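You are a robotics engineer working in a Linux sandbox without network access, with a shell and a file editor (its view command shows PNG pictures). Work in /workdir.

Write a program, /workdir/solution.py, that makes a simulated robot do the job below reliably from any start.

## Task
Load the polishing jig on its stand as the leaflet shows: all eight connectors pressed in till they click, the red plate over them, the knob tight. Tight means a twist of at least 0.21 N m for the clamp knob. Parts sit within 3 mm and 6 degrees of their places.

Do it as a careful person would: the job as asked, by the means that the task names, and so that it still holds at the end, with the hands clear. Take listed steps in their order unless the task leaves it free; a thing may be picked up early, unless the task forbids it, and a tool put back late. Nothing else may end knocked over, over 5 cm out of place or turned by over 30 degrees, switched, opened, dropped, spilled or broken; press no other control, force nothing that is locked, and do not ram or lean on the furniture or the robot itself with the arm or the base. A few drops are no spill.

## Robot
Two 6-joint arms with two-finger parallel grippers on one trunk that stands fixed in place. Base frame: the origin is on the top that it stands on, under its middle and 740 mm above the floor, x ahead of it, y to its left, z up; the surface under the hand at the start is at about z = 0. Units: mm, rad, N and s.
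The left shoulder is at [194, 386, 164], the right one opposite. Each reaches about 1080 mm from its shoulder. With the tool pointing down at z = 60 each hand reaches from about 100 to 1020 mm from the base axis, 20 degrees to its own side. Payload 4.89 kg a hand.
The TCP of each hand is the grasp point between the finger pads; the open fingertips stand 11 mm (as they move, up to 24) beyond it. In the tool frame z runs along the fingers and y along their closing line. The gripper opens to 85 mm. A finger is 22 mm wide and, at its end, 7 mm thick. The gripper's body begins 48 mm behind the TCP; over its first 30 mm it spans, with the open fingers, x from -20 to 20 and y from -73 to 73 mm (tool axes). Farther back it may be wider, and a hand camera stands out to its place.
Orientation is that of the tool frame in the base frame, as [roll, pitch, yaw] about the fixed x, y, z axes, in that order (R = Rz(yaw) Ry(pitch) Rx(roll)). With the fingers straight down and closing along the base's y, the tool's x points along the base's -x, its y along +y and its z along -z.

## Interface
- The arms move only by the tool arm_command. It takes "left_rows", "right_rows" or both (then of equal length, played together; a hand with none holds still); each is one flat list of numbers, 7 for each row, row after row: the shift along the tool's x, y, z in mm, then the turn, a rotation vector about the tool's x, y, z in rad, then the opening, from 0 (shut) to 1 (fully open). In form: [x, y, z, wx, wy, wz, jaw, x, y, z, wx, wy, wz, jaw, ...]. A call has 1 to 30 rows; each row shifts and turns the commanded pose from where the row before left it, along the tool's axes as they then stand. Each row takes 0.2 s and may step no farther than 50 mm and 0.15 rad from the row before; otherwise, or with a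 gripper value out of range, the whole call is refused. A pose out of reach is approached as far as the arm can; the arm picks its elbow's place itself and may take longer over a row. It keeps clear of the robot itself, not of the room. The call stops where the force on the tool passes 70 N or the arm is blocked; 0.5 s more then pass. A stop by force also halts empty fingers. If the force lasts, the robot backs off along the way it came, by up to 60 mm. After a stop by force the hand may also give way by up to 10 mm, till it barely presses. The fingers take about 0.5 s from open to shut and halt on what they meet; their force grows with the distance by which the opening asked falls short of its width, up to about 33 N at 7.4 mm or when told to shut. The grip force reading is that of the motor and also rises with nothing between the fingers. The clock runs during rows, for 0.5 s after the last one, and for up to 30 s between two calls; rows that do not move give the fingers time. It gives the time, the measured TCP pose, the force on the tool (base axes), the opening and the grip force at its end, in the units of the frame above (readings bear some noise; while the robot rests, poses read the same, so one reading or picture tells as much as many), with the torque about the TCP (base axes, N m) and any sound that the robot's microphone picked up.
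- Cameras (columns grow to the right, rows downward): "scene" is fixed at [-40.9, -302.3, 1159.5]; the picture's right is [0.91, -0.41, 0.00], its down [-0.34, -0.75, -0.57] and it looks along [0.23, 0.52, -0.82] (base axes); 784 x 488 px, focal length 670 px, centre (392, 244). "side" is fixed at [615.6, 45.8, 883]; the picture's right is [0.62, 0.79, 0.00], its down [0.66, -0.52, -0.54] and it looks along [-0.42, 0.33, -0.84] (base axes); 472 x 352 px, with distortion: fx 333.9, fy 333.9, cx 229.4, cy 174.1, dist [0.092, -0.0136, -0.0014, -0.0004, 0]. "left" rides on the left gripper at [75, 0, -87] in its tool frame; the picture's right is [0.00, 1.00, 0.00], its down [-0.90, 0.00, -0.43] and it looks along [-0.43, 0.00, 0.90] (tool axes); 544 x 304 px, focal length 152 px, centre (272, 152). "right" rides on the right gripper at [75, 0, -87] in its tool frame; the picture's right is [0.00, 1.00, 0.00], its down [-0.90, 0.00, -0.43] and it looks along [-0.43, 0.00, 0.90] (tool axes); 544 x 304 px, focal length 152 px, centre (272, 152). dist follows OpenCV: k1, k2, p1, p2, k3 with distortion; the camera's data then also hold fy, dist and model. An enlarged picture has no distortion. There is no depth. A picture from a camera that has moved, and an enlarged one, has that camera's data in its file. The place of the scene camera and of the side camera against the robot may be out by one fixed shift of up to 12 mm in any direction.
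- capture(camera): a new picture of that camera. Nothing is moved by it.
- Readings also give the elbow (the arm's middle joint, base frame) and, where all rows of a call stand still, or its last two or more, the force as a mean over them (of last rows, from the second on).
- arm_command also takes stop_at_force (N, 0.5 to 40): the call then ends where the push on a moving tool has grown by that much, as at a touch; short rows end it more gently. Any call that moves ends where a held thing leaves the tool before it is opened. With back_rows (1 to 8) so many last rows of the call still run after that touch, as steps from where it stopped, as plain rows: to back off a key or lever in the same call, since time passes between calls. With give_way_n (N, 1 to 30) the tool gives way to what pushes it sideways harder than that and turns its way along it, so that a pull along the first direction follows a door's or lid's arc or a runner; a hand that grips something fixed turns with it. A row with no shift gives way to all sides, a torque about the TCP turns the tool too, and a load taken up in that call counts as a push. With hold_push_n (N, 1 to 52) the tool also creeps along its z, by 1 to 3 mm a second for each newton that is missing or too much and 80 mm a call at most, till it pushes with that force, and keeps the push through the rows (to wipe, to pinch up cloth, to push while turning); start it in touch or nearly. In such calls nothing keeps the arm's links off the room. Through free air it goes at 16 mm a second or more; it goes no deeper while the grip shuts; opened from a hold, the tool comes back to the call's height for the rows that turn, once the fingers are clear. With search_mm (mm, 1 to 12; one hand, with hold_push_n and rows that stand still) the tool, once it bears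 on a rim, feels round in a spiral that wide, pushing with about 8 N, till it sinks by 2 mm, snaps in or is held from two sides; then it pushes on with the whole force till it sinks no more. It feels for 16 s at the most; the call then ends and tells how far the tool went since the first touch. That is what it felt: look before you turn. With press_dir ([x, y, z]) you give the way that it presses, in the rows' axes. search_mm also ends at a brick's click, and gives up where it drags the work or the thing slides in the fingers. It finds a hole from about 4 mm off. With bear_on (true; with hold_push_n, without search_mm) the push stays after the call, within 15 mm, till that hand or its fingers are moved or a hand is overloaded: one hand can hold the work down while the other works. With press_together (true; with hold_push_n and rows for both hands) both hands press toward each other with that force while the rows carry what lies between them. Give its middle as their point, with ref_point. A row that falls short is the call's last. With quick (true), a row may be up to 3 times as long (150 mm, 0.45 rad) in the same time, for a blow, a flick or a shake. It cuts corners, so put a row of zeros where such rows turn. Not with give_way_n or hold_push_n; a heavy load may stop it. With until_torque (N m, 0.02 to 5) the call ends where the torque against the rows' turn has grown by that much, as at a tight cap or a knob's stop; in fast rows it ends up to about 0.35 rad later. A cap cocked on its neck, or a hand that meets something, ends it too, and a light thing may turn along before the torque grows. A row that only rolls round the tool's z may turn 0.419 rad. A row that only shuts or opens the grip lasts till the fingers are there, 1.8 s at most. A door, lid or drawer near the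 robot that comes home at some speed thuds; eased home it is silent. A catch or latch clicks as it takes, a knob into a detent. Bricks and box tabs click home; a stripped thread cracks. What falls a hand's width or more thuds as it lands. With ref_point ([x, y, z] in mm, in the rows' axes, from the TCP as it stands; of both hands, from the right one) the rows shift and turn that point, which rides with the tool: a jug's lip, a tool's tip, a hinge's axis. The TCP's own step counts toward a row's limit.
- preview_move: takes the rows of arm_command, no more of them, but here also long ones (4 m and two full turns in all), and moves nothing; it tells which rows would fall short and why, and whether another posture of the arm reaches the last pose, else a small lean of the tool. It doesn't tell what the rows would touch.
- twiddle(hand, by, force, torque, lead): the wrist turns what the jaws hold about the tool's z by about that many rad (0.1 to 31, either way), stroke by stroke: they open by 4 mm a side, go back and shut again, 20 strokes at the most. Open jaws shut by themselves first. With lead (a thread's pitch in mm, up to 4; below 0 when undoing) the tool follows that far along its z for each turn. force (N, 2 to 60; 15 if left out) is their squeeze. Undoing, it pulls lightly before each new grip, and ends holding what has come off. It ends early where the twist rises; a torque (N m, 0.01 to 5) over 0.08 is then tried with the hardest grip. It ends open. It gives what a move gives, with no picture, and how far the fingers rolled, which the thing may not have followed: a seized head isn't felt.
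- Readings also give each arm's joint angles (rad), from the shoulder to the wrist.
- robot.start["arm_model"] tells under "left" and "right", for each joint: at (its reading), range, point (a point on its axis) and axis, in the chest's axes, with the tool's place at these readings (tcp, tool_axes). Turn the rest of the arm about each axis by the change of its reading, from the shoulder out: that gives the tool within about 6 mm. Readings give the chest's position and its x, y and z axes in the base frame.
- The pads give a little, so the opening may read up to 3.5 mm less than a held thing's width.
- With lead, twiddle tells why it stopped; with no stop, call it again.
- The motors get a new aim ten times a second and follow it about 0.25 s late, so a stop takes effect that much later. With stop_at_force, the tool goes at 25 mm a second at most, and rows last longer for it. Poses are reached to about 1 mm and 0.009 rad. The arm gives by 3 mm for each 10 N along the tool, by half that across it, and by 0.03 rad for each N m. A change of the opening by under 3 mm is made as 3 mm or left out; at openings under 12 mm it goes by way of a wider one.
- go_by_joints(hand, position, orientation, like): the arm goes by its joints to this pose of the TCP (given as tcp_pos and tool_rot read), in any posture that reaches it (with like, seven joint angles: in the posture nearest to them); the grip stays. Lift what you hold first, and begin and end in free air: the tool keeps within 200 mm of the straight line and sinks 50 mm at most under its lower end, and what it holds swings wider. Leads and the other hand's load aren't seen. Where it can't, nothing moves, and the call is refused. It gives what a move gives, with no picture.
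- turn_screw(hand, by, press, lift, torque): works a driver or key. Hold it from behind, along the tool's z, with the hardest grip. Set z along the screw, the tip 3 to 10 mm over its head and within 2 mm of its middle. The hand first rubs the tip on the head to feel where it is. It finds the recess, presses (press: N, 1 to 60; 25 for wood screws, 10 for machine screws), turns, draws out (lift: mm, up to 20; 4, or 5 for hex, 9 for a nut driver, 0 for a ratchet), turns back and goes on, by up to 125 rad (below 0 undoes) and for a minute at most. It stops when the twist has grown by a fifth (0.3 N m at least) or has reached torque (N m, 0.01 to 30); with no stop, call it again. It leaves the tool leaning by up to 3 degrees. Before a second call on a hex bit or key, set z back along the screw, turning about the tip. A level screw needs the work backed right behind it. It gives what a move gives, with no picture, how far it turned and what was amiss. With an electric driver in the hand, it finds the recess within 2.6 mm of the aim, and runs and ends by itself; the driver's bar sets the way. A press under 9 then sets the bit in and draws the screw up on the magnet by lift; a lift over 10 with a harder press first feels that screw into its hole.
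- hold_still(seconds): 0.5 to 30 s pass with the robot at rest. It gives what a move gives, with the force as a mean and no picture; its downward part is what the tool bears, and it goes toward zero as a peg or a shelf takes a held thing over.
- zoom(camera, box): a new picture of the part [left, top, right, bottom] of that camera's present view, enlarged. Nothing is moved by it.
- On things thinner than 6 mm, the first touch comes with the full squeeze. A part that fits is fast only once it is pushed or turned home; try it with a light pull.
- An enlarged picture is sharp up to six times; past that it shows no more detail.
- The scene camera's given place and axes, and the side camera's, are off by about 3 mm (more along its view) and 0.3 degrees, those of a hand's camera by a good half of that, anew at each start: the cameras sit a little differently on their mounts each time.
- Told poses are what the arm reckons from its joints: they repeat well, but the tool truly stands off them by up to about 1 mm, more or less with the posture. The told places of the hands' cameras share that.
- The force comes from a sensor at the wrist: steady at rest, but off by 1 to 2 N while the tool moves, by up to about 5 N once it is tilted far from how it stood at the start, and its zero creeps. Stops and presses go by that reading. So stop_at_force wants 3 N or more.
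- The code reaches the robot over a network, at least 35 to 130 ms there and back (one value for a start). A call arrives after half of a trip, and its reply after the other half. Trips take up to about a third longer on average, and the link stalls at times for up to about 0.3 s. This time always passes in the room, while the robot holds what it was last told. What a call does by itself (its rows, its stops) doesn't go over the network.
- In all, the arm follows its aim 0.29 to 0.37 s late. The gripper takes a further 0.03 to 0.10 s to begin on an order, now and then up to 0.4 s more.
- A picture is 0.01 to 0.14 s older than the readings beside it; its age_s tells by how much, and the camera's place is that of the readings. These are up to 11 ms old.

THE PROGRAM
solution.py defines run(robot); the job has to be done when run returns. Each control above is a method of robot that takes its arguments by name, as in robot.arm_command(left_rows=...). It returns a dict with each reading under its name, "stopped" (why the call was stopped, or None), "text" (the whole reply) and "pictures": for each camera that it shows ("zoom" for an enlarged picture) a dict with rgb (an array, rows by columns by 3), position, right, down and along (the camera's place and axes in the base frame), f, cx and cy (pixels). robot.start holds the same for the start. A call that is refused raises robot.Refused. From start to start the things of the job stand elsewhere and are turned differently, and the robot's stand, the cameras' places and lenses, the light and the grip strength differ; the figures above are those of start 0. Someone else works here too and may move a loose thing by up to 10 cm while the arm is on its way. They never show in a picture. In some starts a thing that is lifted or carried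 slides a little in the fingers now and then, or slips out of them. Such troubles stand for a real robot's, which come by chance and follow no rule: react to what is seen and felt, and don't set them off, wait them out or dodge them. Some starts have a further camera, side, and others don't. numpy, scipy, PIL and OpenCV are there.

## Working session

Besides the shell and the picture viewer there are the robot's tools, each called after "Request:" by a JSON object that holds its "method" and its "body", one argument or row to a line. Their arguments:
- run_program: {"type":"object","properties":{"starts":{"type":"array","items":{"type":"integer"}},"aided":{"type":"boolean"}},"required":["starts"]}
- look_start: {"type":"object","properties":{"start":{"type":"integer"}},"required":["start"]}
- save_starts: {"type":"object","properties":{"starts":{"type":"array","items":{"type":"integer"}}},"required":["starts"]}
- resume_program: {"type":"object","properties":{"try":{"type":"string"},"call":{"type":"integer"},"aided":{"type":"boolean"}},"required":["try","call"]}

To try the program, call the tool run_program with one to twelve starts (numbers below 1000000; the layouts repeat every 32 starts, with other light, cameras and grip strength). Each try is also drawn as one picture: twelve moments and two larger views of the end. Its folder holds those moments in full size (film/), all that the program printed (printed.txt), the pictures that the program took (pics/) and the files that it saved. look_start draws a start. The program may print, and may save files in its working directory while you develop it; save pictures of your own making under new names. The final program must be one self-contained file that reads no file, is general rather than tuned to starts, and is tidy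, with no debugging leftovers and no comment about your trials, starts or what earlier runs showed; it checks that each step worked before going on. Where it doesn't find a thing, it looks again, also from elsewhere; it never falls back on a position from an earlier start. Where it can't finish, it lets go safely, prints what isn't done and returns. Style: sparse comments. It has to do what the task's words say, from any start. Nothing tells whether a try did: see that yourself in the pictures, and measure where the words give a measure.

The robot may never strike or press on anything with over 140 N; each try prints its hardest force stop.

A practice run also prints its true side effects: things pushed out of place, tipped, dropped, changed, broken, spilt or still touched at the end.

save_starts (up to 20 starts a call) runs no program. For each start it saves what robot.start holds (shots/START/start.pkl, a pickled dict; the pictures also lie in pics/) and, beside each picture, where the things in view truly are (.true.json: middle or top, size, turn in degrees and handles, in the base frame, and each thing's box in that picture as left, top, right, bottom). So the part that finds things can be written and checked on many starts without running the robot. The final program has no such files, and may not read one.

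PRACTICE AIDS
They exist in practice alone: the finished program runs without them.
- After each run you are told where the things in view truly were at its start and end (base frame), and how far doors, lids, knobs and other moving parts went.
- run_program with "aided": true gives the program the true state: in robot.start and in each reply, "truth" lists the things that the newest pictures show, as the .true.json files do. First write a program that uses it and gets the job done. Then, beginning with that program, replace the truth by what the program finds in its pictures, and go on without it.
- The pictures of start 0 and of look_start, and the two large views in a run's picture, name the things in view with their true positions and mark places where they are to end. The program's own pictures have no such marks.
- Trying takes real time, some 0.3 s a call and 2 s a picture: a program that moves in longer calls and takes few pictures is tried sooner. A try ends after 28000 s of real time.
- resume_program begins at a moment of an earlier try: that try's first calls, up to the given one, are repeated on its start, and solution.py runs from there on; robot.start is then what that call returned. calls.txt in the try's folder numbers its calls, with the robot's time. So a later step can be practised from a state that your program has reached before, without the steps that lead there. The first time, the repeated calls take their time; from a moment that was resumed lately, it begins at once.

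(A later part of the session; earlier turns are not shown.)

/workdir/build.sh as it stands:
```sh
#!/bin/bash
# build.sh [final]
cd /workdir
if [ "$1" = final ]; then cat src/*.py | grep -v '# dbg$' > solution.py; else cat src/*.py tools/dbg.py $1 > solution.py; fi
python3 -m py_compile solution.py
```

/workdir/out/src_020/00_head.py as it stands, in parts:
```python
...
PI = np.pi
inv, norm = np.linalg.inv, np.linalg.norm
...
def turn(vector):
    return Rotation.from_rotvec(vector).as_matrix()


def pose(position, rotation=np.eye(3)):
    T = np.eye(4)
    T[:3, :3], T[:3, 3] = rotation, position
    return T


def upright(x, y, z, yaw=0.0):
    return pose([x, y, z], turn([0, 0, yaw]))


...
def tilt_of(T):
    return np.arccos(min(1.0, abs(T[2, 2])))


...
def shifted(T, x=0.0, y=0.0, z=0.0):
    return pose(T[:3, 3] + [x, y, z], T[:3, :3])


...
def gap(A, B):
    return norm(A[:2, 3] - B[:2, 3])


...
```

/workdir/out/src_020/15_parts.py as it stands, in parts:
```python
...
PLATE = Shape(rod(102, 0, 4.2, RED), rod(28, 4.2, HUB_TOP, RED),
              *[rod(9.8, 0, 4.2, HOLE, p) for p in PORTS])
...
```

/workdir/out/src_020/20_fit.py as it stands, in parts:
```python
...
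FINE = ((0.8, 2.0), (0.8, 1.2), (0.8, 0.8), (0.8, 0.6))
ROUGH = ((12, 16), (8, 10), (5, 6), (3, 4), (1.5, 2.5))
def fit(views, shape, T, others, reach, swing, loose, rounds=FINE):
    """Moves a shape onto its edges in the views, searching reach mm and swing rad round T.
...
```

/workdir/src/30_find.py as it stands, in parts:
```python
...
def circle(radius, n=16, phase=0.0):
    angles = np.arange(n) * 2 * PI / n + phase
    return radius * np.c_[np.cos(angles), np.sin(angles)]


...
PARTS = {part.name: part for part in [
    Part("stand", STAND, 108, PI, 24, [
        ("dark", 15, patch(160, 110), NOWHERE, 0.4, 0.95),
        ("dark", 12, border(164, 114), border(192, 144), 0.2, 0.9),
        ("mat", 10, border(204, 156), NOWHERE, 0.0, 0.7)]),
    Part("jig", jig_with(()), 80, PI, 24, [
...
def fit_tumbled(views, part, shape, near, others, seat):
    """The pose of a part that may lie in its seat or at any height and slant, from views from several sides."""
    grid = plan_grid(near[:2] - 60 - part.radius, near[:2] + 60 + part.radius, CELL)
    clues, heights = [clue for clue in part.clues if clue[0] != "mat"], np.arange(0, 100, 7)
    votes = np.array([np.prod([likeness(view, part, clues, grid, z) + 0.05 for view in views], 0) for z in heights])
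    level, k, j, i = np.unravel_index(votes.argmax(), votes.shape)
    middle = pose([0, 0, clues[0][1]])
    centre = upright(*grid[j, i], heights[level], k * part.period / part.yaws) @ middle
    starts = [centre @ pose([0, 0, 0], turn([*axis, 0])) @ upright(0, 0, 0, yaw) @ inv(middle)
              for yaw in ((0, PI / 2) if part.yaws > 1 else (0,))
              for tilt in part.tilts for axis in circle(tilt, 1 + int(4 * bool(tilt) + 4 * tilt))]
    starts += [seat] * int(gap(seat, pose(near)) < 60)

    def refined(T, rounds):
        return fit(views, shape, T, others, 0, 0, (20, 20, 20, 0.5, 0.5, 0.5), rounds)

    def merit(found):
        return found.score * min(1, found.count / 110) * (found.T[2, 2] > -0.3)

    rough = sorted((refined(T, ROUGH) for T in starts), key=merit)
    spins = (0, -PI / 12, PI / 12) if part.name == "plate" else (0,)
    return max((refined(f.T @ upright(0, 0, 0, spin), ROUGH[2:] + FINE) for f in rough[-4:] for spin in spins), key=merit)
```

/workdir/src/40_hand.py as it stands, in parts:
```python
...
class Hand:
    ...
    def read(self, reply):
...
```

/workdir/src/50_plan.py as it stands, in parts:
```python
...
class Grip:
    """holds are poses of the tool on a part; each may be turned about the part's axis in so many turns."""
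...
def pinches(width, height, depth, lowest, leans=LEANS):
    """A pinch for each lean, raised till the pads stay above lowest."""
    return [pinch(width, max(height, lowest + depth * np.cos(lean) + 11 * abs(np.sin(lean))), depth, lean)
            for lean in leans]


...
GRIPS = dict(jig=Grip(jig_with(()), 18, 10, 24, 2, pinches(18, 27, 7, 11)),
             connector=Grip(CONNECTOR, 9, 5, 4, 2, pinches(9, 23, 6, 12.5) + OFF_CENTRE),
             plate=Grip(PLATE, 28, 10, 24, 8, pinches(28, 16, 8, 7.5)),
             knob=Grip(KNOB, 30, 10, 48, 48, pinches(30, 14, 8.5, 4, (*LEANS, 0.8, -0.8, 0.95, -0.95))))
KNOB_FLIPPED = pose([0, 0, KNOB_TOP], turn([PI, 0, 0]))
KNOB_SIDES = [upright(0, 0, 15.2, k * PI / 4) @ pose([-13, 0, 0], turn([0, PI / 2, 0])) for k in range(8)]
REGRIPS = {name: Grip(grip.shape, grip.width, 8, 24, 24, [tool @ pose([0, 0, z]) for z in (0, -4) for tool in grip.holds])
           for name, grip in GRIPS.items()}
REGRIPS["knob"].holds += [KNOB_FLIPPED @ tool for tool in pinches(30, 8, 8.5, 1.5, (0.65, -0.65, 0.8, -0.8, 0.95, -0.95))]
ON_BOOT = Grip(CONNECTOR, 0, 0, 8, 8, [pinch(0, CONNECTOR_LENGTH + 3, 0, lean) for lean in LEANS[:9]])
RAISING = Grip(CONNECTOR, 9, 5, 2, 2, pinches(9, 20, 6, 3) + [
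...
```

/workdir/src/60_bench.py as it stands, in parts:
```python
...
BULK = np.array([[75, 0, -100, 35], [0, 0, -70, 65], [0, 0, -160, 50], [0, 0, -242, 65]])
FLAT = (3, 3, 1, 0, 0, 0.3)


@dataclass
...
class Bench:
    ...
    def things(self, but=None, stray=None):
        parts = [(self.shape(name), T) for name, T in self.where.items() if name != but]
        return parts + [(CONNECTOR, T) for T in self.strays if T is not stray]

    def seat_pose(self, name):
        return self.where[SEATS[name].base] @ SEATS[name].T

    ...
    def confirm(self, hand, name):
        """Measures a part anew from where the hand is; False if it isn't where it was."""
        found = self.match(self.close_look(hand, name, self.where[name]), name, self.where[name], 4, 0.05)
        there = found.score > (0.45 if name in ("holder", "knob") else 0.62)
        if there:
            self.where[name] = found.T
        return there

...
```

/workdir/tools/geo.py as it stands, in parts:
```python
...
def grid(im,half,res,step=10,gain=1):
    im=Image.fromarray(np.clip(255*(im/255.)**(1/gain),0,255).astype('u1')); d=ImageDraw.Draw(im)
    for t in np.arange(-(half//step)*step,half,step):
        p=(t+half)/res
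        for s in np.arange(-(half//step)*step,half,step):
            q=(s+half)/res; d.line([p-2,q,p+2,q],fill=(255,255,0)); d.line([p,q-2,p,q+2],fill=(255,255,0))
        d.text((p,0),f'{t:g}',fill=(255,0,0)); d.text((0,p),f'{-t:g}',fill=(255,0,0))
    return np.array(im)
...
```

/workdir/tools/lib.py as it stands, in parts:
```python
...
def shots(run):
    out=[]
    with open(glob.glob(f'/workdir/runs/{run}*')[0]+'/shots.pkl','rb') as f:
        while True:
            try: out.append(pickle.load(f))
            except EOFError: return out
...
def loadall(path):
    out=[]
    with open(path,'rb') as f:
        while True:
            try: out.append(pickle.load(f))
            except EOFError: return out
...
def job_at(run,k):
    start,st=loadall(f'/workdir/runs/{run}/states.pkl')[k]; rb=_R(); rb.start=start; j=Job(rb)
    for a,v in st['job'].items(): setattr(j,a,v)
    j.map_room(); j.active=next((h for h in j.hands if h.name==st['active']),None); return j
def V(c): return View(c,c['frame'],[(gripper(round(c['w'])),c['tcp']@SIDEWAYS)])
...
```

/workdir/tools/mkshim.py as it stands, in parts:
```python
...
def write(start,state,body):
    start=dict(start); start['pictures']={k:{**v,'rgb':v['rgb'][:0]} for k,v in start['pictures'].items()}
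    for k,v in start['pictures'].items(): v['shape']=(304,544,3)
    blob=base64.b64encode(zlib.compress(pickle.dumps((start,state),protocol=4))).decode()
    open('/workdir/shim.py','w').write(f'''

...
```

View /workdir/out/t.png

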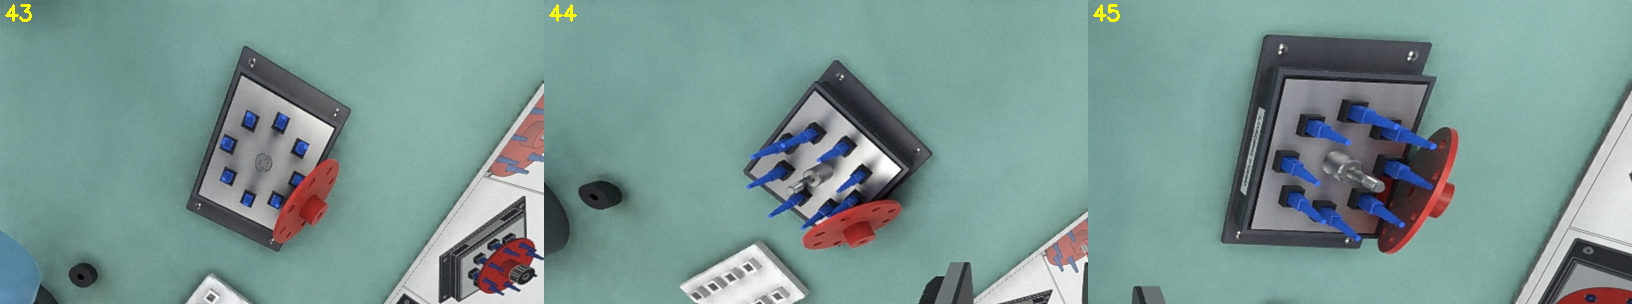

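```bash
cd /workdir && cp -r src out/src_021 && python3 - <<'E'
import re
p='src/30_find.py'; s=open(p).read()
old=s[s.index('    middle = pose([0, 0, clues[0][1]])'):]
new='''    middle = pose([0, 0, clues[0][1]])
    centre = upright(*grid[j, i], heights[level], k * part.period / part.yaws) @ middle
    starts = [centre @ pose([0, 0, 0], turn([*axis, 0])) @ upright(0, 0, 0, yaw) @ inv(middle)
              for yaw in ((0, PI / 2) if part.yaws > 1 else (0,))
              for tilt in part.tilts for axis in circle(tilt, 1 + int(4 * bool(tilt) + 4 * tilt))]
    seated = [seat] if gap(seat, pose(near)) < 60 else []
    spins = (0, -PI / 12, PI / 12) if part.name == "plate" else (0,)

    def refined(T, rounds):
        return fit(views, shape, T, others, 0, 0, (20, 20, 20, 0.5, 0.5, 0.5), rounds)

    def merit(found):
        return found.score * min(1, found.count / 110) * (found.T[2, 2] > -0.3)

    fits = []
    for rise in (0, 20, -20):
        rough = sorted((refined(T, ROUGH) for T in [shifted(T, z=rise) for T in starts] + seated), key=merit)
        fits += [refined(f.T @ upright(0, 0, 0, spin), ROUGH[2:] + FINE) for f in rough[-4:] for spin in spins]
        if max(map(merit, fits)) > 0.55:
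            break
    return max(fits, key=merit)
'''
open(p,'w').write(s.replace(old,new))

p='src/50_plan.py'; s=open(p).read()
old=s[s.index('REGRIPS = {'):s.index('ON_BOOT =')]
new='''REGRIPS = {name: Grip(grip.shape, grip.width, 8, 24, 24, [T @ pose([0, 0, z]) for z in (0, -4) for T in grip.holds])
           for name, grip in GRIPS.items() if name != "connector"}
REGRIPS["knob"].holds += pinches(30, 13.5, 8.5, 1.5, (1.25, -1.25, PI / 2, -PI / 2))
REGRIPS["knob"].holds += [KNOB_FLIPPED @ T for T in pinches(30, 8, 8.5, 1.5, (0.65, -0.65, 0.8, -0.8, 0.95, -0.95))]
'''
open(p,'w').write(s.replace(old,new))

p='src/60_bench.py'; s=open(p).read()
s=s.replace('''        there = found.score > (0.45 if name in ("holder", "knob") else 0.62)
''','''        there = found.score > RECOGNISED[name]
''')
s=s.replace('''FLAT = (3, 3, 1, 0, 0, 0.3)
''','''FLAT = (3, 3, 1, 0, 0, 0.3)
RECOGNISED = dict(stand=0.85, jig=0.62, plate=0.62, holder=0.45, knob=0.45)
''')
open(p,'w').write(s)
E
cd tools && cat > t_steep.py <<'E'
from lib import *
run='021_start18'; j=job_at(run,-1); S=loadall(f'/workdir/runs/{run}/shots.pkl'); j.where.pop('plate',None)
t=time.time(); f=fit_tumbled([V(S[i]) for i in (43,44,45)],PARTS['plate'],PLATE,np.array([299.8,-80,20]),j.things(),j.seat_pose('plate'))
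print(f.T[:3,3],np.degrees(tilt_of(f.T)),f.score,f.count,time.time()-t)
E
python3 t_steep.py
```

```text
[358.04 -95.16  45.96] 63.261715570152184 0.946524064171123 187 8.026231288909912
```

```bash
cd /workdir && ./build.sh
```

```text
(no output)
```

Request:
{"method": "run_program", "body": {
  "starts": [32,33,34,35,36,37,38,39,40,41,42,43]
}}

```text
start 32: the program ran to its end; ended at 987 s after 752 calls; force stops 0; side effects: none; picture: runs/022_start32/film.png
truly, at the start (base frame, mm): eight-port jig middle [283.0, 603.0, 34.0], turned -42.0 degrees; hold-down plate middle [423.0, 372.0, 11.0], turned -179.0 degrees; clamp knob middle [434.0, 262.0, 10.0], turned -81.0 degrees; unpolished connector middle [132.0, 268.0, 44.0], turned -70.0 degrees; unpolished connector middle [142.0, 240.0, 44.0], turned -70.0 degrees; unpolished connector middle [153.0, 212.0, 44.0], turned -70.0 degrees; unpolished connector middle [163.0, 184.0, 44.0], turned -70.0 degrees; unpolished connector middle [177.0, 285.0, 44.0], turned -70.0 degrees; unpolished connector middle [187.0, 256.0, 44.0], turned -70.0 degrees; unpolished connector middle [198.0, 228.0, 44.0], turned -70.0 degrees; unpolished connector middle [208.0, 200.0, 44.0], turned -70.0 degrees; leaflet middle [613.0, 309.0, 133.0], turned -89.0 degrees; clamp bar middle [420.0, -225.0, 10.0], turned -89.0 degrees; connector holder middle [170.0, 234.0, 13.0], turned -70.0 degrees; plug saddle middle [340.0, -225.0, 18.0], turned -92.0 degrees
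truly, at the end (base frame, mm): eight-port jig middle [300.0, 320.0, 56.0], turned -90.0 degrees; hold-down plate middle [300.0, 320.0, 66.0], turned 179.0 degrees; clamp knob middle [300.0, 320.0, 87.0], turned -74.0 degrees; unpolished connector middle [271.0, 292.0, 58.0], turned 90.0 degrees; unpolished connector middle [300.0, 280.0, 59.0], turned 89.0 degrees; unpolished connector middle [328.0, 348.0, 58.0], turned -90.0 degrees; unpolished connector middle [260.0, 320.0, 58.0], turned -90.0 degrees; unpolished connector middle [328.0, 292.0, 58.0], turned 89.0 degrees; unpolished connector middle [340.0, 321.0, 58.0], turned -90.0 degrees; unpolished connector middle [300.0, 360.0, 58.0], turned 90.0 degrees; unpolished connector middle [272.0, 349.0, 58.0], turned -90.0 degrees; connector holder middle [170.0, 234.0, 13.0], turned -70.0 degrees; plug saddle middle [340.0, -225.0, 18.0], turned -92.0 degrees; leaflet middle [613.0, 309.0, 133.0], turned -89.0 degrees; plug saddle middle [255.0, -225.0, 18.0], turned -88.0 degrees; clamp bar middle [420.0, -225.0, 10.0], turned -89.0 degrees
The jig is loaded and its knob is tight.

start 33: the program ran to its end; ended at 1015 s after 785 calls; force stops 0; side effects: none; picture: runs/022_start33/film.png
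truly, at the start (base frame, mm): eight-port jig middle [194.0, 74.0, 34.0], turned -111.0 degrees; hold-down plate middle [443.0, -192.0, 11.0], turned 173.0 degrees; clamp knob middle [293.0, -189.0, 10.0], turned -109.0 degrees; unpolished connector middle [257.0, -250.0, 44.0], turned -98.0 degrees; unpolished connector middle [252.0, -279.0, 44.0], turned -98.0 degrees; unpolished connector middle [248.0, -309.0, 44.0], turned -98.0 degrees; unpolished connector middle [244.0, -339.0, 44.0], turned -98.0 degrees; unpolished connector middle [304.0, -256.0, 44.0], turned -98.0 degrees; unpolished connector middle [300.0, -286.0, 44.0], turned -98.0 degrees; unpolished connector middle [296.0, -316.0, 44.0], turned -98.0 degrees; unpolished connector middle [292.0, -345.0, 44.0], turned -98.0 degrees; leaflet middle [624.0, -79.0, 133.0], turned -89.0 degrees; fixture base middle [300.0, -870.0, 57.0], turned -90.0 degrees; plug saddle middle [340.0, -625.0, 18.0], turned -92.0 degrees; plug saddle middle [255.0, -625.0, 18.0], turned -88.0 degrees; clamp bar middle [420.0, -625.0, 10.0], turned -89.0 degrees
truly, at the end (base frame, mm): eight-port jig middle [300.0, -80.0, 56.0], turned -91.0 degrees; hold-down plate middle [300.0, -80.0, 66.0], turned 179.0 degrees; clamp knob middle [300.0, -80.0, 87.0], turned -147.0 degrees; unpolished connector middle [300.0, -120.0, 58.0], turned -90.0 degrees; unpolished connector middle [271.0, -108.0, 58.0], turned -91.0 degrees; unpolished connector middle [300.0, -41.0, 58.0], turned -91.0 degrees; unpolished connector middle [272.0, -51.0, 58.0], turned 89.0 degrees; unpolished connector middle [328.0, -109.0, 58.0], turned -91.0 degrees; unpolished connector middle [340.0, -82.0, 58.0], turned -91.0 degrees; unpolished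 connector middle [260.0, -80.0, 58.0], turned -90.0 degrees; unpolished connector middle [329.0, -52.0, 58.0], turned -91.0 degrees; connector holder middle [274.0, -298.0, 13.0], turned -98.0 degrees; leaflet middle [624.0, -79.0, 133.0], turned -89.0 degrees
The jig is loaded and its knob is tight.

start 34: the program ran to its end; ended at 1982 s after 1729 calls; force stops 0; side effects: none; picture: runs/022_start34/film.png
truly, at the start (base frame, mm): eight-port jig middle [134.0, 728.0, 34.0], turned 86.0 degrees; hold-down plate middle [325.0, 661.0, 11.0], turned 36.0 degrees; clamp knob middle [397.0, 436.0, 10.0], turned 55.0 degrees; unpolished connector middle [313.0, 325.0, 44.0], turned -72.0 degrees; unpolished connector middle [322.0, 296.0, 44.0], turned -72.0 degrees; unpolished connector middle [331.0, 268.0, 44.0], turned -72.0 degrees; unpolished connector middle [341.0, 239.0, 44.0], turned -72.0 degrees; unpolished connector middle [358.0, 340.0, 44.0], turned -72.0 degrees; unpolished connector middle [368.0, 311.0, 44.0], turned -72.0 degrees; unpolished connector middle [377.0, 283.0, 44.0], turned -72.0 degrees; unpolished connector middle [386.0, 254.0, 44.0], turned -72.0 degrees; clamp bar middle [370.0, -75.0, 10.0], turned -89.0 degrees; plug saddle middle [290.0, -75.0, 18.0], turned -92.0 degrees; connector holder middle [349.0, 289.0, 13.0], turned -72.0 degrees; plug saddle middle [205.0, -75.0, 18.0], turned -88.0 degrees; leaflet middle [572.0, 497.0, 133.0], turned -91.0 degrees
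truly, at the end (base frame, mm): eight-port jig middle [250.0, 470.0, 56.0], turned 89.0 degrees; hold-down plate middle [250.0, 470.0, 66.0], turned 179.0 degrees; clamp knob middle [250.0, 470.0, 87.0], turned -160.0 degrees; unpolished connector middle [279.0, 498.0, 58.0], turned -90.0 degrees; unpolished connector middle [290.0, 470.0, 58.0], turned -90.0 degrees; unpolished connector middle [222.0, 499.0, 58.0], turned 89.0 degrees; unpolished connector middle [251.0, 510.0, 59.0], turned -91.0 degrees; unpolished connector middle [250.0, 430.0, 59.0], turned 89.0 degrees; unpolished connector middle [210.0, 470.0, 58.0], turned 90.0 degrees; unpolished connector middle [222.0, 442.0, 58.0], turned 89.0 degrees; unpolished connector middle [278.0, 441.0, 58.0], turned -91.0 degrees; connector holder middle [349.0, 289.0, 13.0], turned -72.0 degrees; fixture base middle [250.0, -320.0, 57.0], turned -90.0 degrees; leaflet middle [569.0, -320.0, 133.0], turned -90.0 degrees; leaflet middle [572.0, 497.0, 133.0], turned -91.0 degrees; orange field plug middle [352.0, -490.0, 14.0], turned -88.0 degrees
The jig is loaded and its knob is tight.

start 35: the program ran to its end; ended at 1097 s after 821 calls; force stops 0; side effects: none; picture: runs/022_start35/film.png
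truly, at the start (base frame, mm): eight-port jig middle [228.0, 702.0, 34.0], turned 64.0 degrees; hold-down plate middle [374.0, 670.0, 11.0], turned -83.0 degrees; clamp knob middle [299.0, 577.0, 10.0], turned 7.0 degrees; unpolished connector middle [317.0, 285.0, 44.0], turned -122.0 degrees; unpolished connector middle [301.0, 260.0, 44.0], turned -122.0 degrees; unpolished connector middle [285.0, 234.0, 44.0], turned -122.0 degrees; unpolished connector middle [269.0, 209.0, 44.0], turned -122.0 degrees; unpolished connector middle [357.0, 259.0, 44.0], turned -122.0 degrees; unpolished connector middle [341.0, 234.0, 44.0], turned -122.0 degrees; unpolished connector middle [325.0, 209.0, 44.0], turned -122.0 degrees; unpolished connector middle [309.0, 183.0, 44.0], turned -122.0 degrees; clamp bar middle [370.0, -75.0, 10.0], turned -89.0 degrees; plug saddle middle [290.0, -75.0, 18.0], turned -92.0 degrees; connector holder middle [313.0, 234.0, 13.0], turned -122.0 degrees; plug saddle middle [205.0, -75.0, 18.0], turned -88.0 degrees
truly, at the end (base frame, mm): eight-port jig middle [250.0, 470.0, 56.0], turned -91.0 degrees; hold-down plate middle [250.0, 470.0, 66.0], turned 44.0 degrees; clamp knob middle [250.0, 470.0, 87.0], turned 87.0 degrees; unpolished connector middle [251.0, 510.0, 58.0], turned 89.0 degrees; unpolished connector middle [278.0, 441.0, 58.0], turned 89.0 degrees; unpolished connector middle [290.0, 470.0, 59.0], turned 89.0 degrees; unpolished connector middle [279.0, 498.0, 58.0], turned 89.0 degrees; unpolished connector middle [222.0, 499.0, 58.0], turned 89.0 degrees; unpolished connector middle [222.0, 442.0, 58.0], turned 89.0 degrees; unpolished connector middle [250.0, 430.0, 59.0], turned 89.0 degrees; unpolished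 connector middle [210.0, 470.0, 58.0], turned 89.0 degrees; connector holder middle [313.0, 234.0, 13.0], turned -122.0 degrees; fixture base middle [250.0, -320.0, 57.0], turned -90.0 degrees; leaflet middle [566.0, 494.0, 133.0], turned -92.0 degrees; leaflet middle [569.0, -320.0, 133.0], turned -90.0 degrees; orange field plug middle [352.0, -490.0, 14.0], turned -88.0 degrees
The jig is loaded and its knob is tight.

start 36: the program ran to its end; ended at 1035 s after 754 calls; force stops 0; side effects: none; picture: runs/022_start36/film.png
truly, at the start (base frame, mm): eight-port jig middle [83.0, -99.0, 34.0], turned -125.0 degrees; hold-down plate middle [76.0, 109.0, 11.0], turned 130.0 degrees; clamp knob middle [296.0, -160.0, 10.0], turned 68.0 degrees; unpolished connector middle [207.0, -345.0, 44.0], turned -65.0 degrees; unpolished connector middle [219.0, -373.0, 44.0], turned -65.0 degrees; unpolished connector middle [232.0, -400.0, 44.0], turned -65.0 degrees; unpolished connector middle [244.0, -427.0, 44.0], turned -65.0 degrees; unpolished connector middle [250.0, -325.0, 44.0], turned -65.0 degrees; unpolished connector middle [263.0, -353.0, 44.0], turned -65.0 degrees; unpolished connector middle [275.0, -380.0, 44.0], turned -65.0 degrees; unpolished connector middle [288.0, -407.0, 44.0], turned -65.0 degrees; leaflet middle [418.0, -30.0, 133.0], turned -47.0 degrees
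truly, at the end (base frame, mm): eight-port jig middle [198.0, -198.0, 56.0], turned 135.0 degrees; hold-down plate middle [198.0, -198.0, 66.0], turned -1.0 degrees; clamp knob middle [198.0, -198.0, 87.0], turned 75.0 degrees; unpolished connector middle [198.0, -158.0, 58.0], turned -45.0 degrees; unpolished connector middle [158.0, -198.0, 58.0], turned -45.0 degrees; unpolished connector middle [171.0, -170.0, 58.0], turned -45.0 degrees; unpolished connector middle [238.0, -198.0, 58.0], turned 135.0 degrees; unpolished connector middle [227.0, -227.0, 58.0], turned -45.0 degrees; unpolished connector middle [198.0, -238.0, 58.0], turned -45.0 degrees; unpolished connector middle [226.0, -170.0, 59.0], turned 135.0 degrees; unpolished connector middle [170.0, -227.0, 58.0], turned -45.0 degrees; leaflet middle [570.0, 344.0, 133.0], turned 135.0 degrees; connector holder middle [247.0, -376.0, 13.0], turned -66.0 degrees; leaflet middle [418.0, -30.0, 133.0], turned -47.0 degrees
The jig is loaded and its knob is tight.

start 37: the program ran to its end; ended at 1149 s after 873 calls; force stops 0; side effects: none; picture: runs/022_start37/film.png
truly, at the start (base frame, mm): eight-port jig middle [226.0, 643.0, 34.0], turned -21.0 degrees; hold-down plate middle [377.0, 643.0, 11.0], turned -76.0 degrees; clamp knob middle [407.0, 264.0, 10.0], turned 133.0 degrees; unpolished connector middle [277.0, 313.0, 44.0], turned -83.0 degrees; unpolished connector middle [281.0, 283.0, 44.0], turned -83.0 degrees; unpolished connector middle [284.0, 254.0, 44.0], turned -83.0 degrees; unpolished connector middle [288.0, 224.0, 44.0], turned -83.0 degrees; unpolished connector middle [325.0, 319.0, 44.0], turned -83.0 degrees; unpolished connector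 middle [329.0, 289.0, 44.0], turned -83.0 degrees; unpolished connector middle [332.0, 259.0, 44.0], turned -83.0 degrees; unpolished connector middle [335.0, 229.0, 44.0], turned -83.0 degrees; leaflet middle [556.0, 475.0, 133.0], turned -91.0 degrees; clamp bar middle [370.0, -75.0, 10.0], turned -89.0 degrees; plug saddle middle [290.0, -75.0, 18.0], turned -92.0 degrees; connector holder middle [306.0, 271.0, 13.0], turned -83.0 degrees; plug saddle middle [205.0, -75.0, 18.0], turned -88.0 degrees
truly, at the end (base frame, mm): eight-port jig middle [250.0, 470.0, 56.0], turned -91.0 degrees; hold-down plate middle [250.0, 470.0, 66.0], turned 45.0 degrees; clamp knob middle [250.0, 470.0, 87.0], turned -31.0 degrees; unpolished connector middle [279.0, 498.0, 58.0], turned -90.0 degrees; unpolished connector middle [290.0, 469.0, 58.0], turned -90.0 degrees; unpolished connector middle [250.0, 510.0, 58.0], turned -90.0 degrees; unpolished connector middle [222.0, 499.0, 58.0], turned 90.0 degrees; unpolished connector middle [278.0, 442.0, 58.0], turned 90.0 degrees; unpolished connector middle [250.0, 430.0, 59.0], turned 89.0 degrees; unpolished connector middle [210.0, 471.0, 58.0], turned 89.0 degrees; unpolished connector middle [221.0, 442.0, 58.0], turned 90.0 degrees; leaflet middle [569.0, -320.0, 133.0], turned -90.0 degrees; connector holder middle [306.0, 271.0, 13.0], turned -83.0 degrees; leaflet middle [556.0, 475.0, 133.0], turned -91.0 degrees; fixture base middle [250.0, -320.0, 57.0], turned -90.0 degrees; orange field plug middle [352.0, -490.0, 14.0], turned -88.0 degrees
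The jig is loaded and its knob is tight.

start 38: the program ran to its end; ended at 961 s after 730 calls; force stops 0; side effects: none; picture: runs/022_start38/film.png
truly, at the start (base frame, mm): eight-port jig middle [99.0, 830.0, 34.0], turned -119.0 degrees; hold-down plate middle [279.0, 792.0, 11.0], turned -40.0 degrees; clamp knob middle [281.0, 671.0, 10.0], turned 88.0 degrees; unpolished connector middle [309.0, 383.0, 44.0], turned -117.0 degrees; unpolished connector middle [295.0, 356.0, 44.0], turned -117.0 degrees; unpolished connector middle [282.0, 330.0, 44.0], turned -117.0 degrees; unpolished connector middle [268.0, 303.0, 44.0], turned -117.0 degrees; unpolished connector middle [352.0, 362.0, 44.0], turned -117.0 degrees; unpolished connector middle [338.0, 335.0, 44.0], turned -117.0 degrees; unpolished connector middle [325.0, 308.0, 44.0], turned -117.0 degrees; unpolished connector middle [311.0, 281.0, 44.0], turned -117.0 degrees; clamp bar middle [370.0, 25.0, 10.0], turned -89.0 degrees; plug saddle middle [290.0, 25.0, 18.0], turned -92.0 degrees; plug saddle middle [205.0, 25.0, 18.0], turned -88.0 degrees; leaflet middle [569.0, -220.0, 133.0], turned -90.0 degrees; fixture base middle [250.0, -220.0, 57.0], turned -90.0 degrees
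truly, at the end (base frame, mm): eight-port jig middle [250.0, 570.0, 56.0], turned -91.0 degrees; hold-down plate middle [251.0, 570.0, 67.0], turned -46.0 degrees; clamp knob middle [250.0, 570.0, 87.0], turned 72.0 degrees; unpolished connector middle [210.0, 570.0, 58.0], turned -91.0 degrees; unpolished connector middle [251.0, 609.0, 58.0], turned -91.0 degrees; unpolished connector middle [279.0, 598.0, 58.0], turned 89.0 degrees; unpolished connector middle [250.0, 530.0, 59.0], turned -90.0 degrees; unpolished connector middle [278.0, 541.0, 58.0], turned -91.0 degrees; unpolished connector middle [222.0, 599.0, 58.0], turned -91.0 degrees; unpolished connector middle [290.0, 569.0, 59.0], turned -91.0 degrees; unpolished connector middle [222.0, 542.0, 58.0], turned 89.0 degrees; connector holder middle [310.0, 332.0, 13.0], turned -117.0 degrees; orange field plug middle [352.0, -390.0, 14.0], turned -88.0 degrees; fixture base middle [250.0, -220.0, 57.0], turned -90.0 degrees; leaflet middle [554.0, 467.0, 133.0], turned -94.0 degrees; leaflet middle [569.0, -220.0, 133.0], turned -90.0 degrees
The jig is loaded and its knob is tight.

start 39: the program ran to its end; ended at 1106 s after 844 calls; force stops 0; side effects: none; picture: runs/022_start39/film.png
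truly, at the start (base frame, mm): eight-port jig middle [153.0, 672.0, 34.0], turned 146.0 degrees; hold-down plate middle [428.0, 507.0, 11.0], turned 58.0 degrees; clamp knob middle [199.0, 389.0, 10.0], turned -151.0 degrees; unpolished connector middle [207.0, 284.0, 44.0], turned -86.0 degrees; unpolished connector middle [210.0, 254.0, 44.0], turned -86.0 degrees; unpolished connector middle [212.0, 224.0, 44.0], turned -86.0 degrees; unpolished connector middle [214.0, 194.0, 44.0], turned -86.0 degrees; unpolished connector middle [255.0, 287.0, 44.0], turned -86.0 degrees; unpolished connector middle [258.0, 257.0, 44.0], turned -86.0 degrees; unpolished connector middle [260.0, 228.0, 44.0], turned -86.0 degrees; unpolished connector middle [262.0, 198.0, 44.0], turned -86.0 degrees; clamp bar middle [420.0, -125.0, 10.0], turned -89.0 degrees; plug saddle middle [340.0, -125.0, 18.0], turned -92.0 degrees; plug saddle middle [255.0, -125.0, 18.0], turned -88.0 degrees; connector holder middle [235.0, 241.0, 13.0], turned -86.0 degrees
truly, at the end (base frame, mm): eight-port jig middle [300.0, 420.0, 56.0], turned 89.0 degrees; hold-down plate middle [300.0, 420.0, 66.0], turned 45.0 degrees; clamp knob middle [300.0, 420.0, 87.0], turned -91.0 degrees; unpolished connector middle [328.0, 392.0, 58.0], turned 89.0 degrees; unpolished connector middle [340.0, 419.0, 58.0], turned 89.0 degrees; unpolished connector middle [329.0, 448.0, 58.0], turned -90.0 degrees; unpolished connector middle [299.0, 380.0, 58.0], turned 89.0 degrees; unpolished connector middle [272.0, 392.0, 58.0], turned -91.0 degrees; unpolished connector middle [272.0, 449.0, 58.0], turned -91.0 degrees; unpolished connector middle [260.0, 422.0, 58.0], turned 90.0 degrees; unpolished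 connector middle [300.0, 460.0, 59.0], turned 90.0 degrees; connector holder middle [235.0, 241.0, 13.0], turned -86.0 degrees; fixture base middle [300.0, -370.0, 57.0], turned -90.0 degrees; leaflet middle [624.0, 431.0, 133.0], turned -91.0 degrees; plug saddle middle [340.0, -125.0, 18.0], turned -92.0 degrees; plug saddle middle [255.0, -125.0, 18.0], turned -88.0 degrees
The jig is loaded and its knob is tight.

start 40: the program ran to its end; ended at 1056 s after 734 calls; force stops 0; side effects: none; picture: runs/022_start40/film.png
truly, at the start (base frame, mm): eight-port jig middle [242.0, 696.0, 34.0], turned -79.0 degrees; hold-down plate middle [501.0, 690.0, 11.0], turned 150.0 degrees; clamp knob middle [324.0, 551.0, 10.0], turned -22.0 degrees; unpolished connector middle [233.0, 304.0, 44.0], turned -87.0 degrees; unpolished connector middle [235.0, 274.0, 44.0], turned -87.0 degrees; unpolished connector middle [236.0, 244.0, 44.0], turned -87.0 degrees; unpolished connector middle [238.0, 214.0, 44.0], turned -87.0 degrees; unpolished connector middle [281.0, 307.0, 44.0], turned -87.0 degrees; unpolished connector middle [283.0, 277.0, 44.0], turned -87.0 degrees; unpolished connector middle [284.0, 247.0, 44.0], turned -87.0 degrees; unpolished connector middle [286.0, 217.0, 44.0], turned -87.0 degrees; clamp bar middle [420.0, -125.0, 10.0], turned -89.0 degrees; plug saddle middle [340.0, -125.0, 18.0], turned -92.0 degrees; leaflet middle [591.0, 384.0, 133.0], turned -93.0 degrees; connector holder middle [259.0, 260.0, 13.0], turned -87.0 degrees; plug saddle middle [255.0, -125.0, 18.0], turned -88.0 degrees
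truly, at the end (base frame, mm): eight-port jig middle [300.0, 420.0, 56.0], turned -90.0 degrees; hold-down plate middle [300.0, 420.0, 66.0], turned 134.0 degrees; clamp knob middle [300.0, 420.0, 87.0], turned -22.0 degrees; unpolished connector middle [328.0, 392.0, 58.0], turned 89.0 degrees; unpolished connector middle [340.0, 420.0, 59.0], turned -90.0 degrees; unpolished connector middle [328.0, 448.0, 58.0], turned -90.0 degrees; unpolished connector middle [300.0, 380.0, 58.0], turned 90.0 degrees; unpolished connector middle [271.0, 392.0, 58.0], turned -90.0 degrees; unpolished connector middle [272.0, 449.0, 58.0], turned -90.0 degrees; unpolished connector middle [260.0, 420.0, 59.0], turned 90.0 degrees; unpolished connector middle [300.0, 460.0, 59.0], turned 89.0 degrees; connector holder middle [260.0, 260.0, 13.0], turned -87.0 degrees; leaflet middle [591.0, 384.0, 133.0], turned -93.0 degrees; fixture base middle [300.0, -370.0, 57.0], turned -90.0 degrees; plug saddle middle [340.0, -125.0, 18.0], turned -92.0 degrees; plug saddle middle [255.0, -125.0, 18.0], turned -88.0 degrees
The jig is loaded and its knob is tight.

start 41: the program ran to its end; ended at 970 s after 751 calls; force stops 0; side effects: none; picture: runs/022_start41/film.png
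truly, at the start (base frame, mm): eight-port jig middle [149.0, 631.0, 34.0], turned -149.0 degrees; hold-down plate middle [376.0, 679.0, 11.0], turned -47.0 degrees; clamp knob middle [364.0, 479.0, 10.0], turned -47.0 degrees; unpolished connector middle [205.0, 350.0, 44.0], turned -88.0 degrees; unpolished connector middle [206.0, 320.0, 44.0], turned -88.0 degrees; unpolished connector middle [208.0, 290.0, 44.0], turned -88.0 degrees; unpolished connector middle [209.0, 260.0, 44.0], turned -88.0 degrees; unpolished connector middle [253.0, 352.0, 44.0], turned -88.0 degrees; unpolished connector middle [254.0, 322.0, 44.0], turned -88.0 degrees; unpolished connector middle [256.0, 292.0, 44.0], turned -88.0 degrees; unpolished connector middle [257.0, 262.0, 44.0], turned -88.0 degrees; clamp bar middle [370.0, -75.0, 10.0], turned -89.0 degrees; plug saddle middle [290.0, -75.0, 18.0], turned -92.0 degrees; plug saddle middle [205.0, -75.0, 18.0], turned -88.0 degrees; leaflet middle [573.0, 451.0, 133.0], turned -90.0 degrees; connector holder middle [231.0, 306.0, 13.0], turned -88.0 degrees
truly, at the end (base frame, mm): eight-port jig middle [250.0, 470.0, 56.0], turned 89.0 degrees; hold-down plate middle [250.0, 470.0, 66.0], turned 89.0 degrees; clamp knob middle [250.0, 470.0, 87.0], turned 97.0 degrees; unpolished connector middle [210.0, 470.0, 59.0], turned -91.0 degrees; unpolished connector middle [279.0, 498.0, 58.0], turned 89.0 degrees; unpolished connector middle [290.0, 470.0, 59.0], turned 89.0 degrees; unpolished connector middle [278.0, 441.0, 58.0], turned 89.0 degrees; unpolished connector middle [222.0, 499.0, 58.0], turned -91.0 degrees; unpolished connector middle [222.0, 442.0, 58.0], turned -91.0 degrees; unpolished connector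 middle [250.0, 430.0, 59.0], turned -91.0 degrees; unpolished connector middle [251.0, 510.0, 58.0], turned 89.0 degrees; connector holder middle [231.0, 306.0, 13.0], turned -88.0 degrees; fixture base middle [250.0, -320.0, 57.0], turned -90.0 degrees; leaflet middle [569.0, -320.0, 133.0], turned -90.0 degrees; leaflet middle [573.0, 451.0, 133.0], turned -90.0 degrees; orange field plug middle [352.0, -490.0, 14.0], turned -88.0 degrees
The jig is loaded and its knob is tight.

start 42: the program ran to its end; ended at 1099 s after 860 calls; force stops 0; side effects: none; picture: runs/022_start42/film.png
truly, at the start (base frame, mm): eight-port jig middle [192.0, 647.0, 34.0], turned 59.0 degrees; hold-down plate middle [390.0, 744.0, 11.0], turned 90.0 degrees; clamp knob middle [329.0, 461.0, 10.0], turned 56.0 degrees; unpolished connector middle [246.0, 286.0, 44.0], turned -90.0 degrees; unpolished connector middle [245.0, 256.0, 44.0], turned -90.0 degrees; unpolished connector middle [245.0, 226.0, 44.0], turned -90.0 degrees; unpolished connector middle [245.0, 196.0, 44.0], turned -90.0 degrees; unpolished connector middle [294.0, 286.0, 44.0], turned -90.0 degrees; unpolished connector middle [293.0, 256.0, 44.0], turned -90.0 degrees; unpolished connector middle [293.0, 226.0, 44.0], turned -90.0 degrees; unpolished connector middle [293.0, 196.0, 44.0], turned -90.0 degrees; leaflet middle [523.0, 431.0, 133.0], turned -93.0 degrees; clamp bar middle [370.0, -75.0, 10.0], turned -89.0 degrees; plug saddle middle [290.0, -75.0, 18.0], turned -92.0 degrees; connector holder middle [269.0, 241.0, 13.0], turned -90.0 degrees
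truly, at the end (base frame, mm): eight-port jig middle [250.0, 470.0, 56.0], turned -91.0 degrees; hold-down plate middle [250.0, 470.0, 66.0], turned -136.0 degrees; clamp knob middle [250.0, 470.0, 87.0], turned 71.0 degrees; unpolished connector middle [279.0, 498.0, 58.0], turned -91.0 degrees; unpolished connector middle [290.0, 469.0, 58.0], turned -91.0 degrees; unpolished connector middle [251.0, 510.0, 58.0], turned -91.0 degrees; unpolished connector middle [222.0, 442.0, 58.0], turned 89.0 degrees; unpolished connector middle [222.0, 498.0, 58.0], turned -91.0 degrees; unpolished connector middle [250.0, 430.0, 59.0], turned 89.0 degrees; unpolished connector middle [210.0, 470.0, 59.0], turned 89.0 degrees; leaflet middle [523.0, 431.0, 133.0], turned -93.0 degrees; connector holder middle [269.0, 241.0, 13.0], turned -90.0 degrees; fixture base middle [250.0, -320.0, 57.0], turned -90.0 degrees; leaflet middle [569.0, -320.0, 133.0], turned -90.0 degrees; orange field plug middle [352.0, -490.0, 14.0], turned -88.0 degrees; plug saddle middle [290.0, -75.0, 18.0], turned -92.0 degrees
The jig is loaded and its knob is tight.

start 43: the program ran to its end; ended at 1067 s after 799 calls; force stops 0; side effects: none; picture: runs/022_start43/film.png
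truly, at the start (base frame, mm): eight-port jig middle [340.0, 725.0, 34.0], turned 1.0 degrees; hold-down plate middle [134.0, 695.0, 11.0], turned -28.0 degrees; clamp knob middle [349.0, 282.0, 10.0], turned 88.0 degrees; unpolished connector middle [203.0, 378.0, 44.0], turned -99.0 degrees; unpolished connector middle [199.0, 349.0, 44.0], turned -99.0 degrees; unpolished connector middle [194.0, 319.0, 44.0], turned -99.0 degrees; unpolished connector middle [189.0, 290.0, 44.0], turned -99.0 degrees; unpolished connector middle [251.0, 371.0, 44.0], turned -99.0 degrees; unpolished connector middle [246.0, 341.0, 44.0], turned -99.0 degrees; unpolished connector middle [241.0, 312.0, 44.0], turned -99.0 degrees; unpolished connector middle [237.0, 282.0, 44.0], turned -99.0 degrees; clamp bar middle [370.0, 25.0, 10.0], turned -89.0 degrees; plug saddle middle [290.0, 25.0, 18.0], turned -92.0 degrees; plug saddle middle [205.0, 25.0, 18.0], turned -88.0 degrees; leaflet middle [569.0, -220.0, 133.0], turned -90.0 degrees; fixture base middle [250.0, -220.0, 57.0], turned -90.0 degrees
truly, at the end (base frame, mm): eight-port jig middle [250.0, 570.0, 56.0], turned 89.0 degrees; hold-down plate middle [250.0, 570.0, 66.0], turned -46.0 degrees; clamp knob middle [250.0, 570.0, 87.0], turned 122.0 degrees; unpolished connector middle [279.0, 598.0, 58.0], turned 89.0 degrees; unpolished connector middle [251.0, 610.0, 59.0], turned -91.0 degrees; unpolished connector middle [222.0, 598.0, 58.0], turned -90.0 degrees; unpolished connector middle [278.0, 541.0, 58.0], turned 89.0 degrees; unpolished connector middle [290.0, 569.0, 59.0], turned -91.0 degrees; unpolished connector middle [250.0, 530.0, 59.0], turned -91.0 degrees; unpolished connector middle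 [222.0, 542.0, 58.0], turned -91.0 degrees; unpolished connector middle [210.0, 569.0, 58.0], turned 89.0 degrees; leaflet middle [569.0, -220.0, 133.0], turned -90.0 degrees; connector holder middle [220.0, 330.0, 13.0], turned -99.0 degrees; leaflet middle [552.0, 511.0, 133.0], turned -95.0 degrees; orange field plug middle [352.0, -390.0, 14.0], turned -88.0 degrees
The jig is loaded and its knob is tight.
```

```bash
cd /workdir && cat > tools/sm <<'E'
#!/bin/bash
# sm RUNNO: short summary of each start
for d in /workdir/runs/$1_start*; do
  echo "$(basename $d) snaps $(grep -c -E "^!.*'heard'.*(snap|click)" $d/log.txt) presses $(grep -c '^  pressed [-0-9]' $d/log.txt) pushed $(grep -c '^  pushed' $d/log.txt) twist $(grep '^  twist' $d/log.txt | awk '{print $4}' | sort -g | tail -1) n $(grep -c '^  twist' $d/log.txt) thud $(grep -c thud $d/log.txt) | $(grep SETBACK $d/log.txt | cut -d' ' -f2- | tr '\n' ';' | cut -c1-400)"
done
E
chmod +x tools/sm; tools/sm 022; tools/ev 022_start34 | grep -v -E 'in hand|gripped [0-9]' | cut -c1-150 | head -70
```

```text
022_start32 snaps 8 presses 11 pushed 0 twist 0.4 n 44 thud 0 | 
022_start33 snaps 8 presses 12 pushed 0 twist 0.47 n 47 thud 0 | 
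022_start34 snaps 8 presses 56 pushed 0 twist 0.37 n 37 thud 0 | load_plate the plate doesn't go into its place;load_plate the plate doesn't go into its place;
022_start35 snaps 8 presses 11 pushed 0 twist 0.38 n 31 thud 0 | 
022_start36 snaps 8 presses 11 pushed 0 twist 0.38 n 36 thud 0 | 
022_start37 snaps 8 presses 19 pushed 0 twist 0.37 n 20 thud 0 | 
022_start38 snaps 8 presses 13 pushed 0 twist 0.51 n 34 thud 0 | 
022_start39 snaps 8 presses 12 pushed 0 twist 0.5 n 42 thud 0 | load_knob the fingers missed the knob;
022_start40 snaps 8 presses 11 pushed 0 twist 0.47 n 31 thud 0 | load_knob the fingers missed the knob;
022_start41 snaps 8 presses 11 pushed 0 twist 0.4 n 15 thud 0 | 
022_start42 snaps 8 presses 12 pushed 0 twist 0.45 n 35 thud 0 | 
022_start43 snaps 8 presses 17 pushed 0 twist 0.36 n 21 thud 0 | 
5:STEP load_jig 2.0
22:PLAN left None 19 -> None 19 hold 2 lean -0.1 cost 0.07 0.15
51:  pressed 0.0 0.0 left [-0.10 0.16 0.69] []
57:STEP load_connector 67.1
65:PLAN left 6 1 -> 2 3 hold 16 lean -0.3 cost 0.19 0.22
94:  pressed 0.0 0.0 left [0.39 0.14 -0.39] ['snap']
98:STEP load_connector 127.9
99:PLAN left 7 1 -> 4 3 hold 4 lean -0.2 cost 0.14 0.23
127:  pressed 0.0 0.0 left [0.53 -0.13 4.07] []
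136:  pressed on [0.73 -0.33 0.47] ['snap']
140:STEP load_connector 187.5
141:PLAN left 5 1 -> 3 3 hold 14 lean -0.26 cost 0.18 0.21
171:  pressed 0.0 0.0 left [0.55 -0.06 3.70] []
176:  pressed on [0.55 -0.06 -0.60] ['snap']
180:STEP load_connector 240.2
181:PLAN left 1 1 -> 1 3 hold 4 lean -0.2 cost 0.15 0.18
209:  pressed 0.0 0.0 left [0.23 -0.38 -0.15] ['snap']
213:STEP load_connector 286.6
214:PLAN left 0 0 -> 0 0 hold 2 lean -0.1 cost 0.07 0.1
244:  pressed 0.0 0.0 left [-0.22 0.33 4.29] []
255:  pressed on [-0.22 0.73 -0.21] ['snap']
259:STEP load_connector 349.2
260:PLAN left 4 0 -> 5 0 hold 2 lean -0.1 cost 0.07 0.1
288:  pressed 0.0 0.0 left [-0.11 0.78 1.28] ['snap']
292:STEP load_connector 389.3
293:PLAN left 2 0 -> 6 0 hold 0 lean 0.0 cost 0.02 0.15
321:  pressed 0.0 0.0 left [-0.18 0.01 -0.02] ['snap']
325:STEP load_connector 427.9
326:PLAN left 3 0 -> 7 0 hold 1 lean 0.1 cost 0.07 0.09
355:  pressed 0.0 0.0 left [0.45 0.01 4.53] []
375:  pressed on [2.25 1.41 -2.07] ['snap']
379:STEP load_plate 500.1
387:PLAN left None 16 -> None 19 hold 2 lean -0.1 cost 0.05 0.09
422:  pressed 0.0 0.0 left [-1.34 -0.51 23.9] []
445:  pressed 0.0 0.0 left [-1.34 -0.47 24.0] []
463:  pressed 0.9 0.0 left [-1.01 0.07 28.8] []
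476:  pressed 0.45 0.78 left [-0.21 -0.42 30.2] []
497:  pressed -0.45 0.78 left [0.42 -0.52 29.4] []
514:  pressed -0.9 0.0 left [0.56 0.27 29.4] []
532:  pressed -0.45 -0.78 left [0.07 0.39 29.2] []
547:  pressed 0.45 -0.78 left [-0.31 0.11 29.0] []
565:  pressed 1.72 0.53 left [-1.41 -0.56 29.3] []
581:  pressed 1.08 1.44 left [-0.99 -1.12 29.6] []
601:  pressed 0.03 1.8 left [0.28 -1.41 29.1] []
616:  pressed -1.04 1.47 left [0.51 -0.83 29.3] []
634:  pressed -1.7 0.58 left [0.26 -0.14 29.1] []
649:  pressed -1.72 -0.53 left [0.09 0.39 29.3] []
668:  pressed -1.08 -1.44 left [0.25 0.55 28.7] []
682:  pressed -0.03 -1.8 left [-0.33 0.41 29.4] []
699:  pressed 1.04 -1.47 left [-0.68 0.27 28.6] []
714:  pressed 1.7 -0.58 left [-0.88 -0.56 29.4] []
716:SETBACK load_plate the plate doesn't go into its place
741:STEP load_plate 857.1
750:PLAN left None 18 -> None 18 hold 2 lean -0.1 cost 0.05 0.09
784:  pressed 0.0 0.0 left [-1.08 0.14 24.2] []
800:  pressed 0.0 0.0 left [-0.95 -0.05 24.2] []
820:  pressed 0.9 0.0 left [-1.40 -0.15 25.7] []
835:  pressed 0.45 0.78 left [-0.25 -0.14 28.5] []
860:  pressed -0.45 0.78 left [0.15 0.01 27.9] []
877:  pressed -0.9 0.0 left [0.32 0.05 28.2] []
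894:  pressed -0.45 -0.78 left [-0.09 0.17 28.3] []
908:  pressed 0.45 -0.78 left [-0.33 0.49 28.3] []
924:  pressed 1.72 0.53 left [-0.97 -0.31 28.8] []
944:  pressed 1.08 1.44 left [-0.83 -0.21 28.3] []
961:  pressed 0.03 1.8 left [-0.17 -0.25 28.7] []
977:  pressed -1.04 1.47 left [0.47 0.19 28.4] []
994:  pressed -1.7 0.58 left [0.13 0.50 28.5] []
1011:  pressed -1.72 -0.53 left [0.21 0.13 28.5] []
1030:  pressed -1.08 -1.44 left [-0.63 0.66 28.5] []
1046:  pressed -0.03 -1.8 left [-0.55 1.18 28.2] []
```

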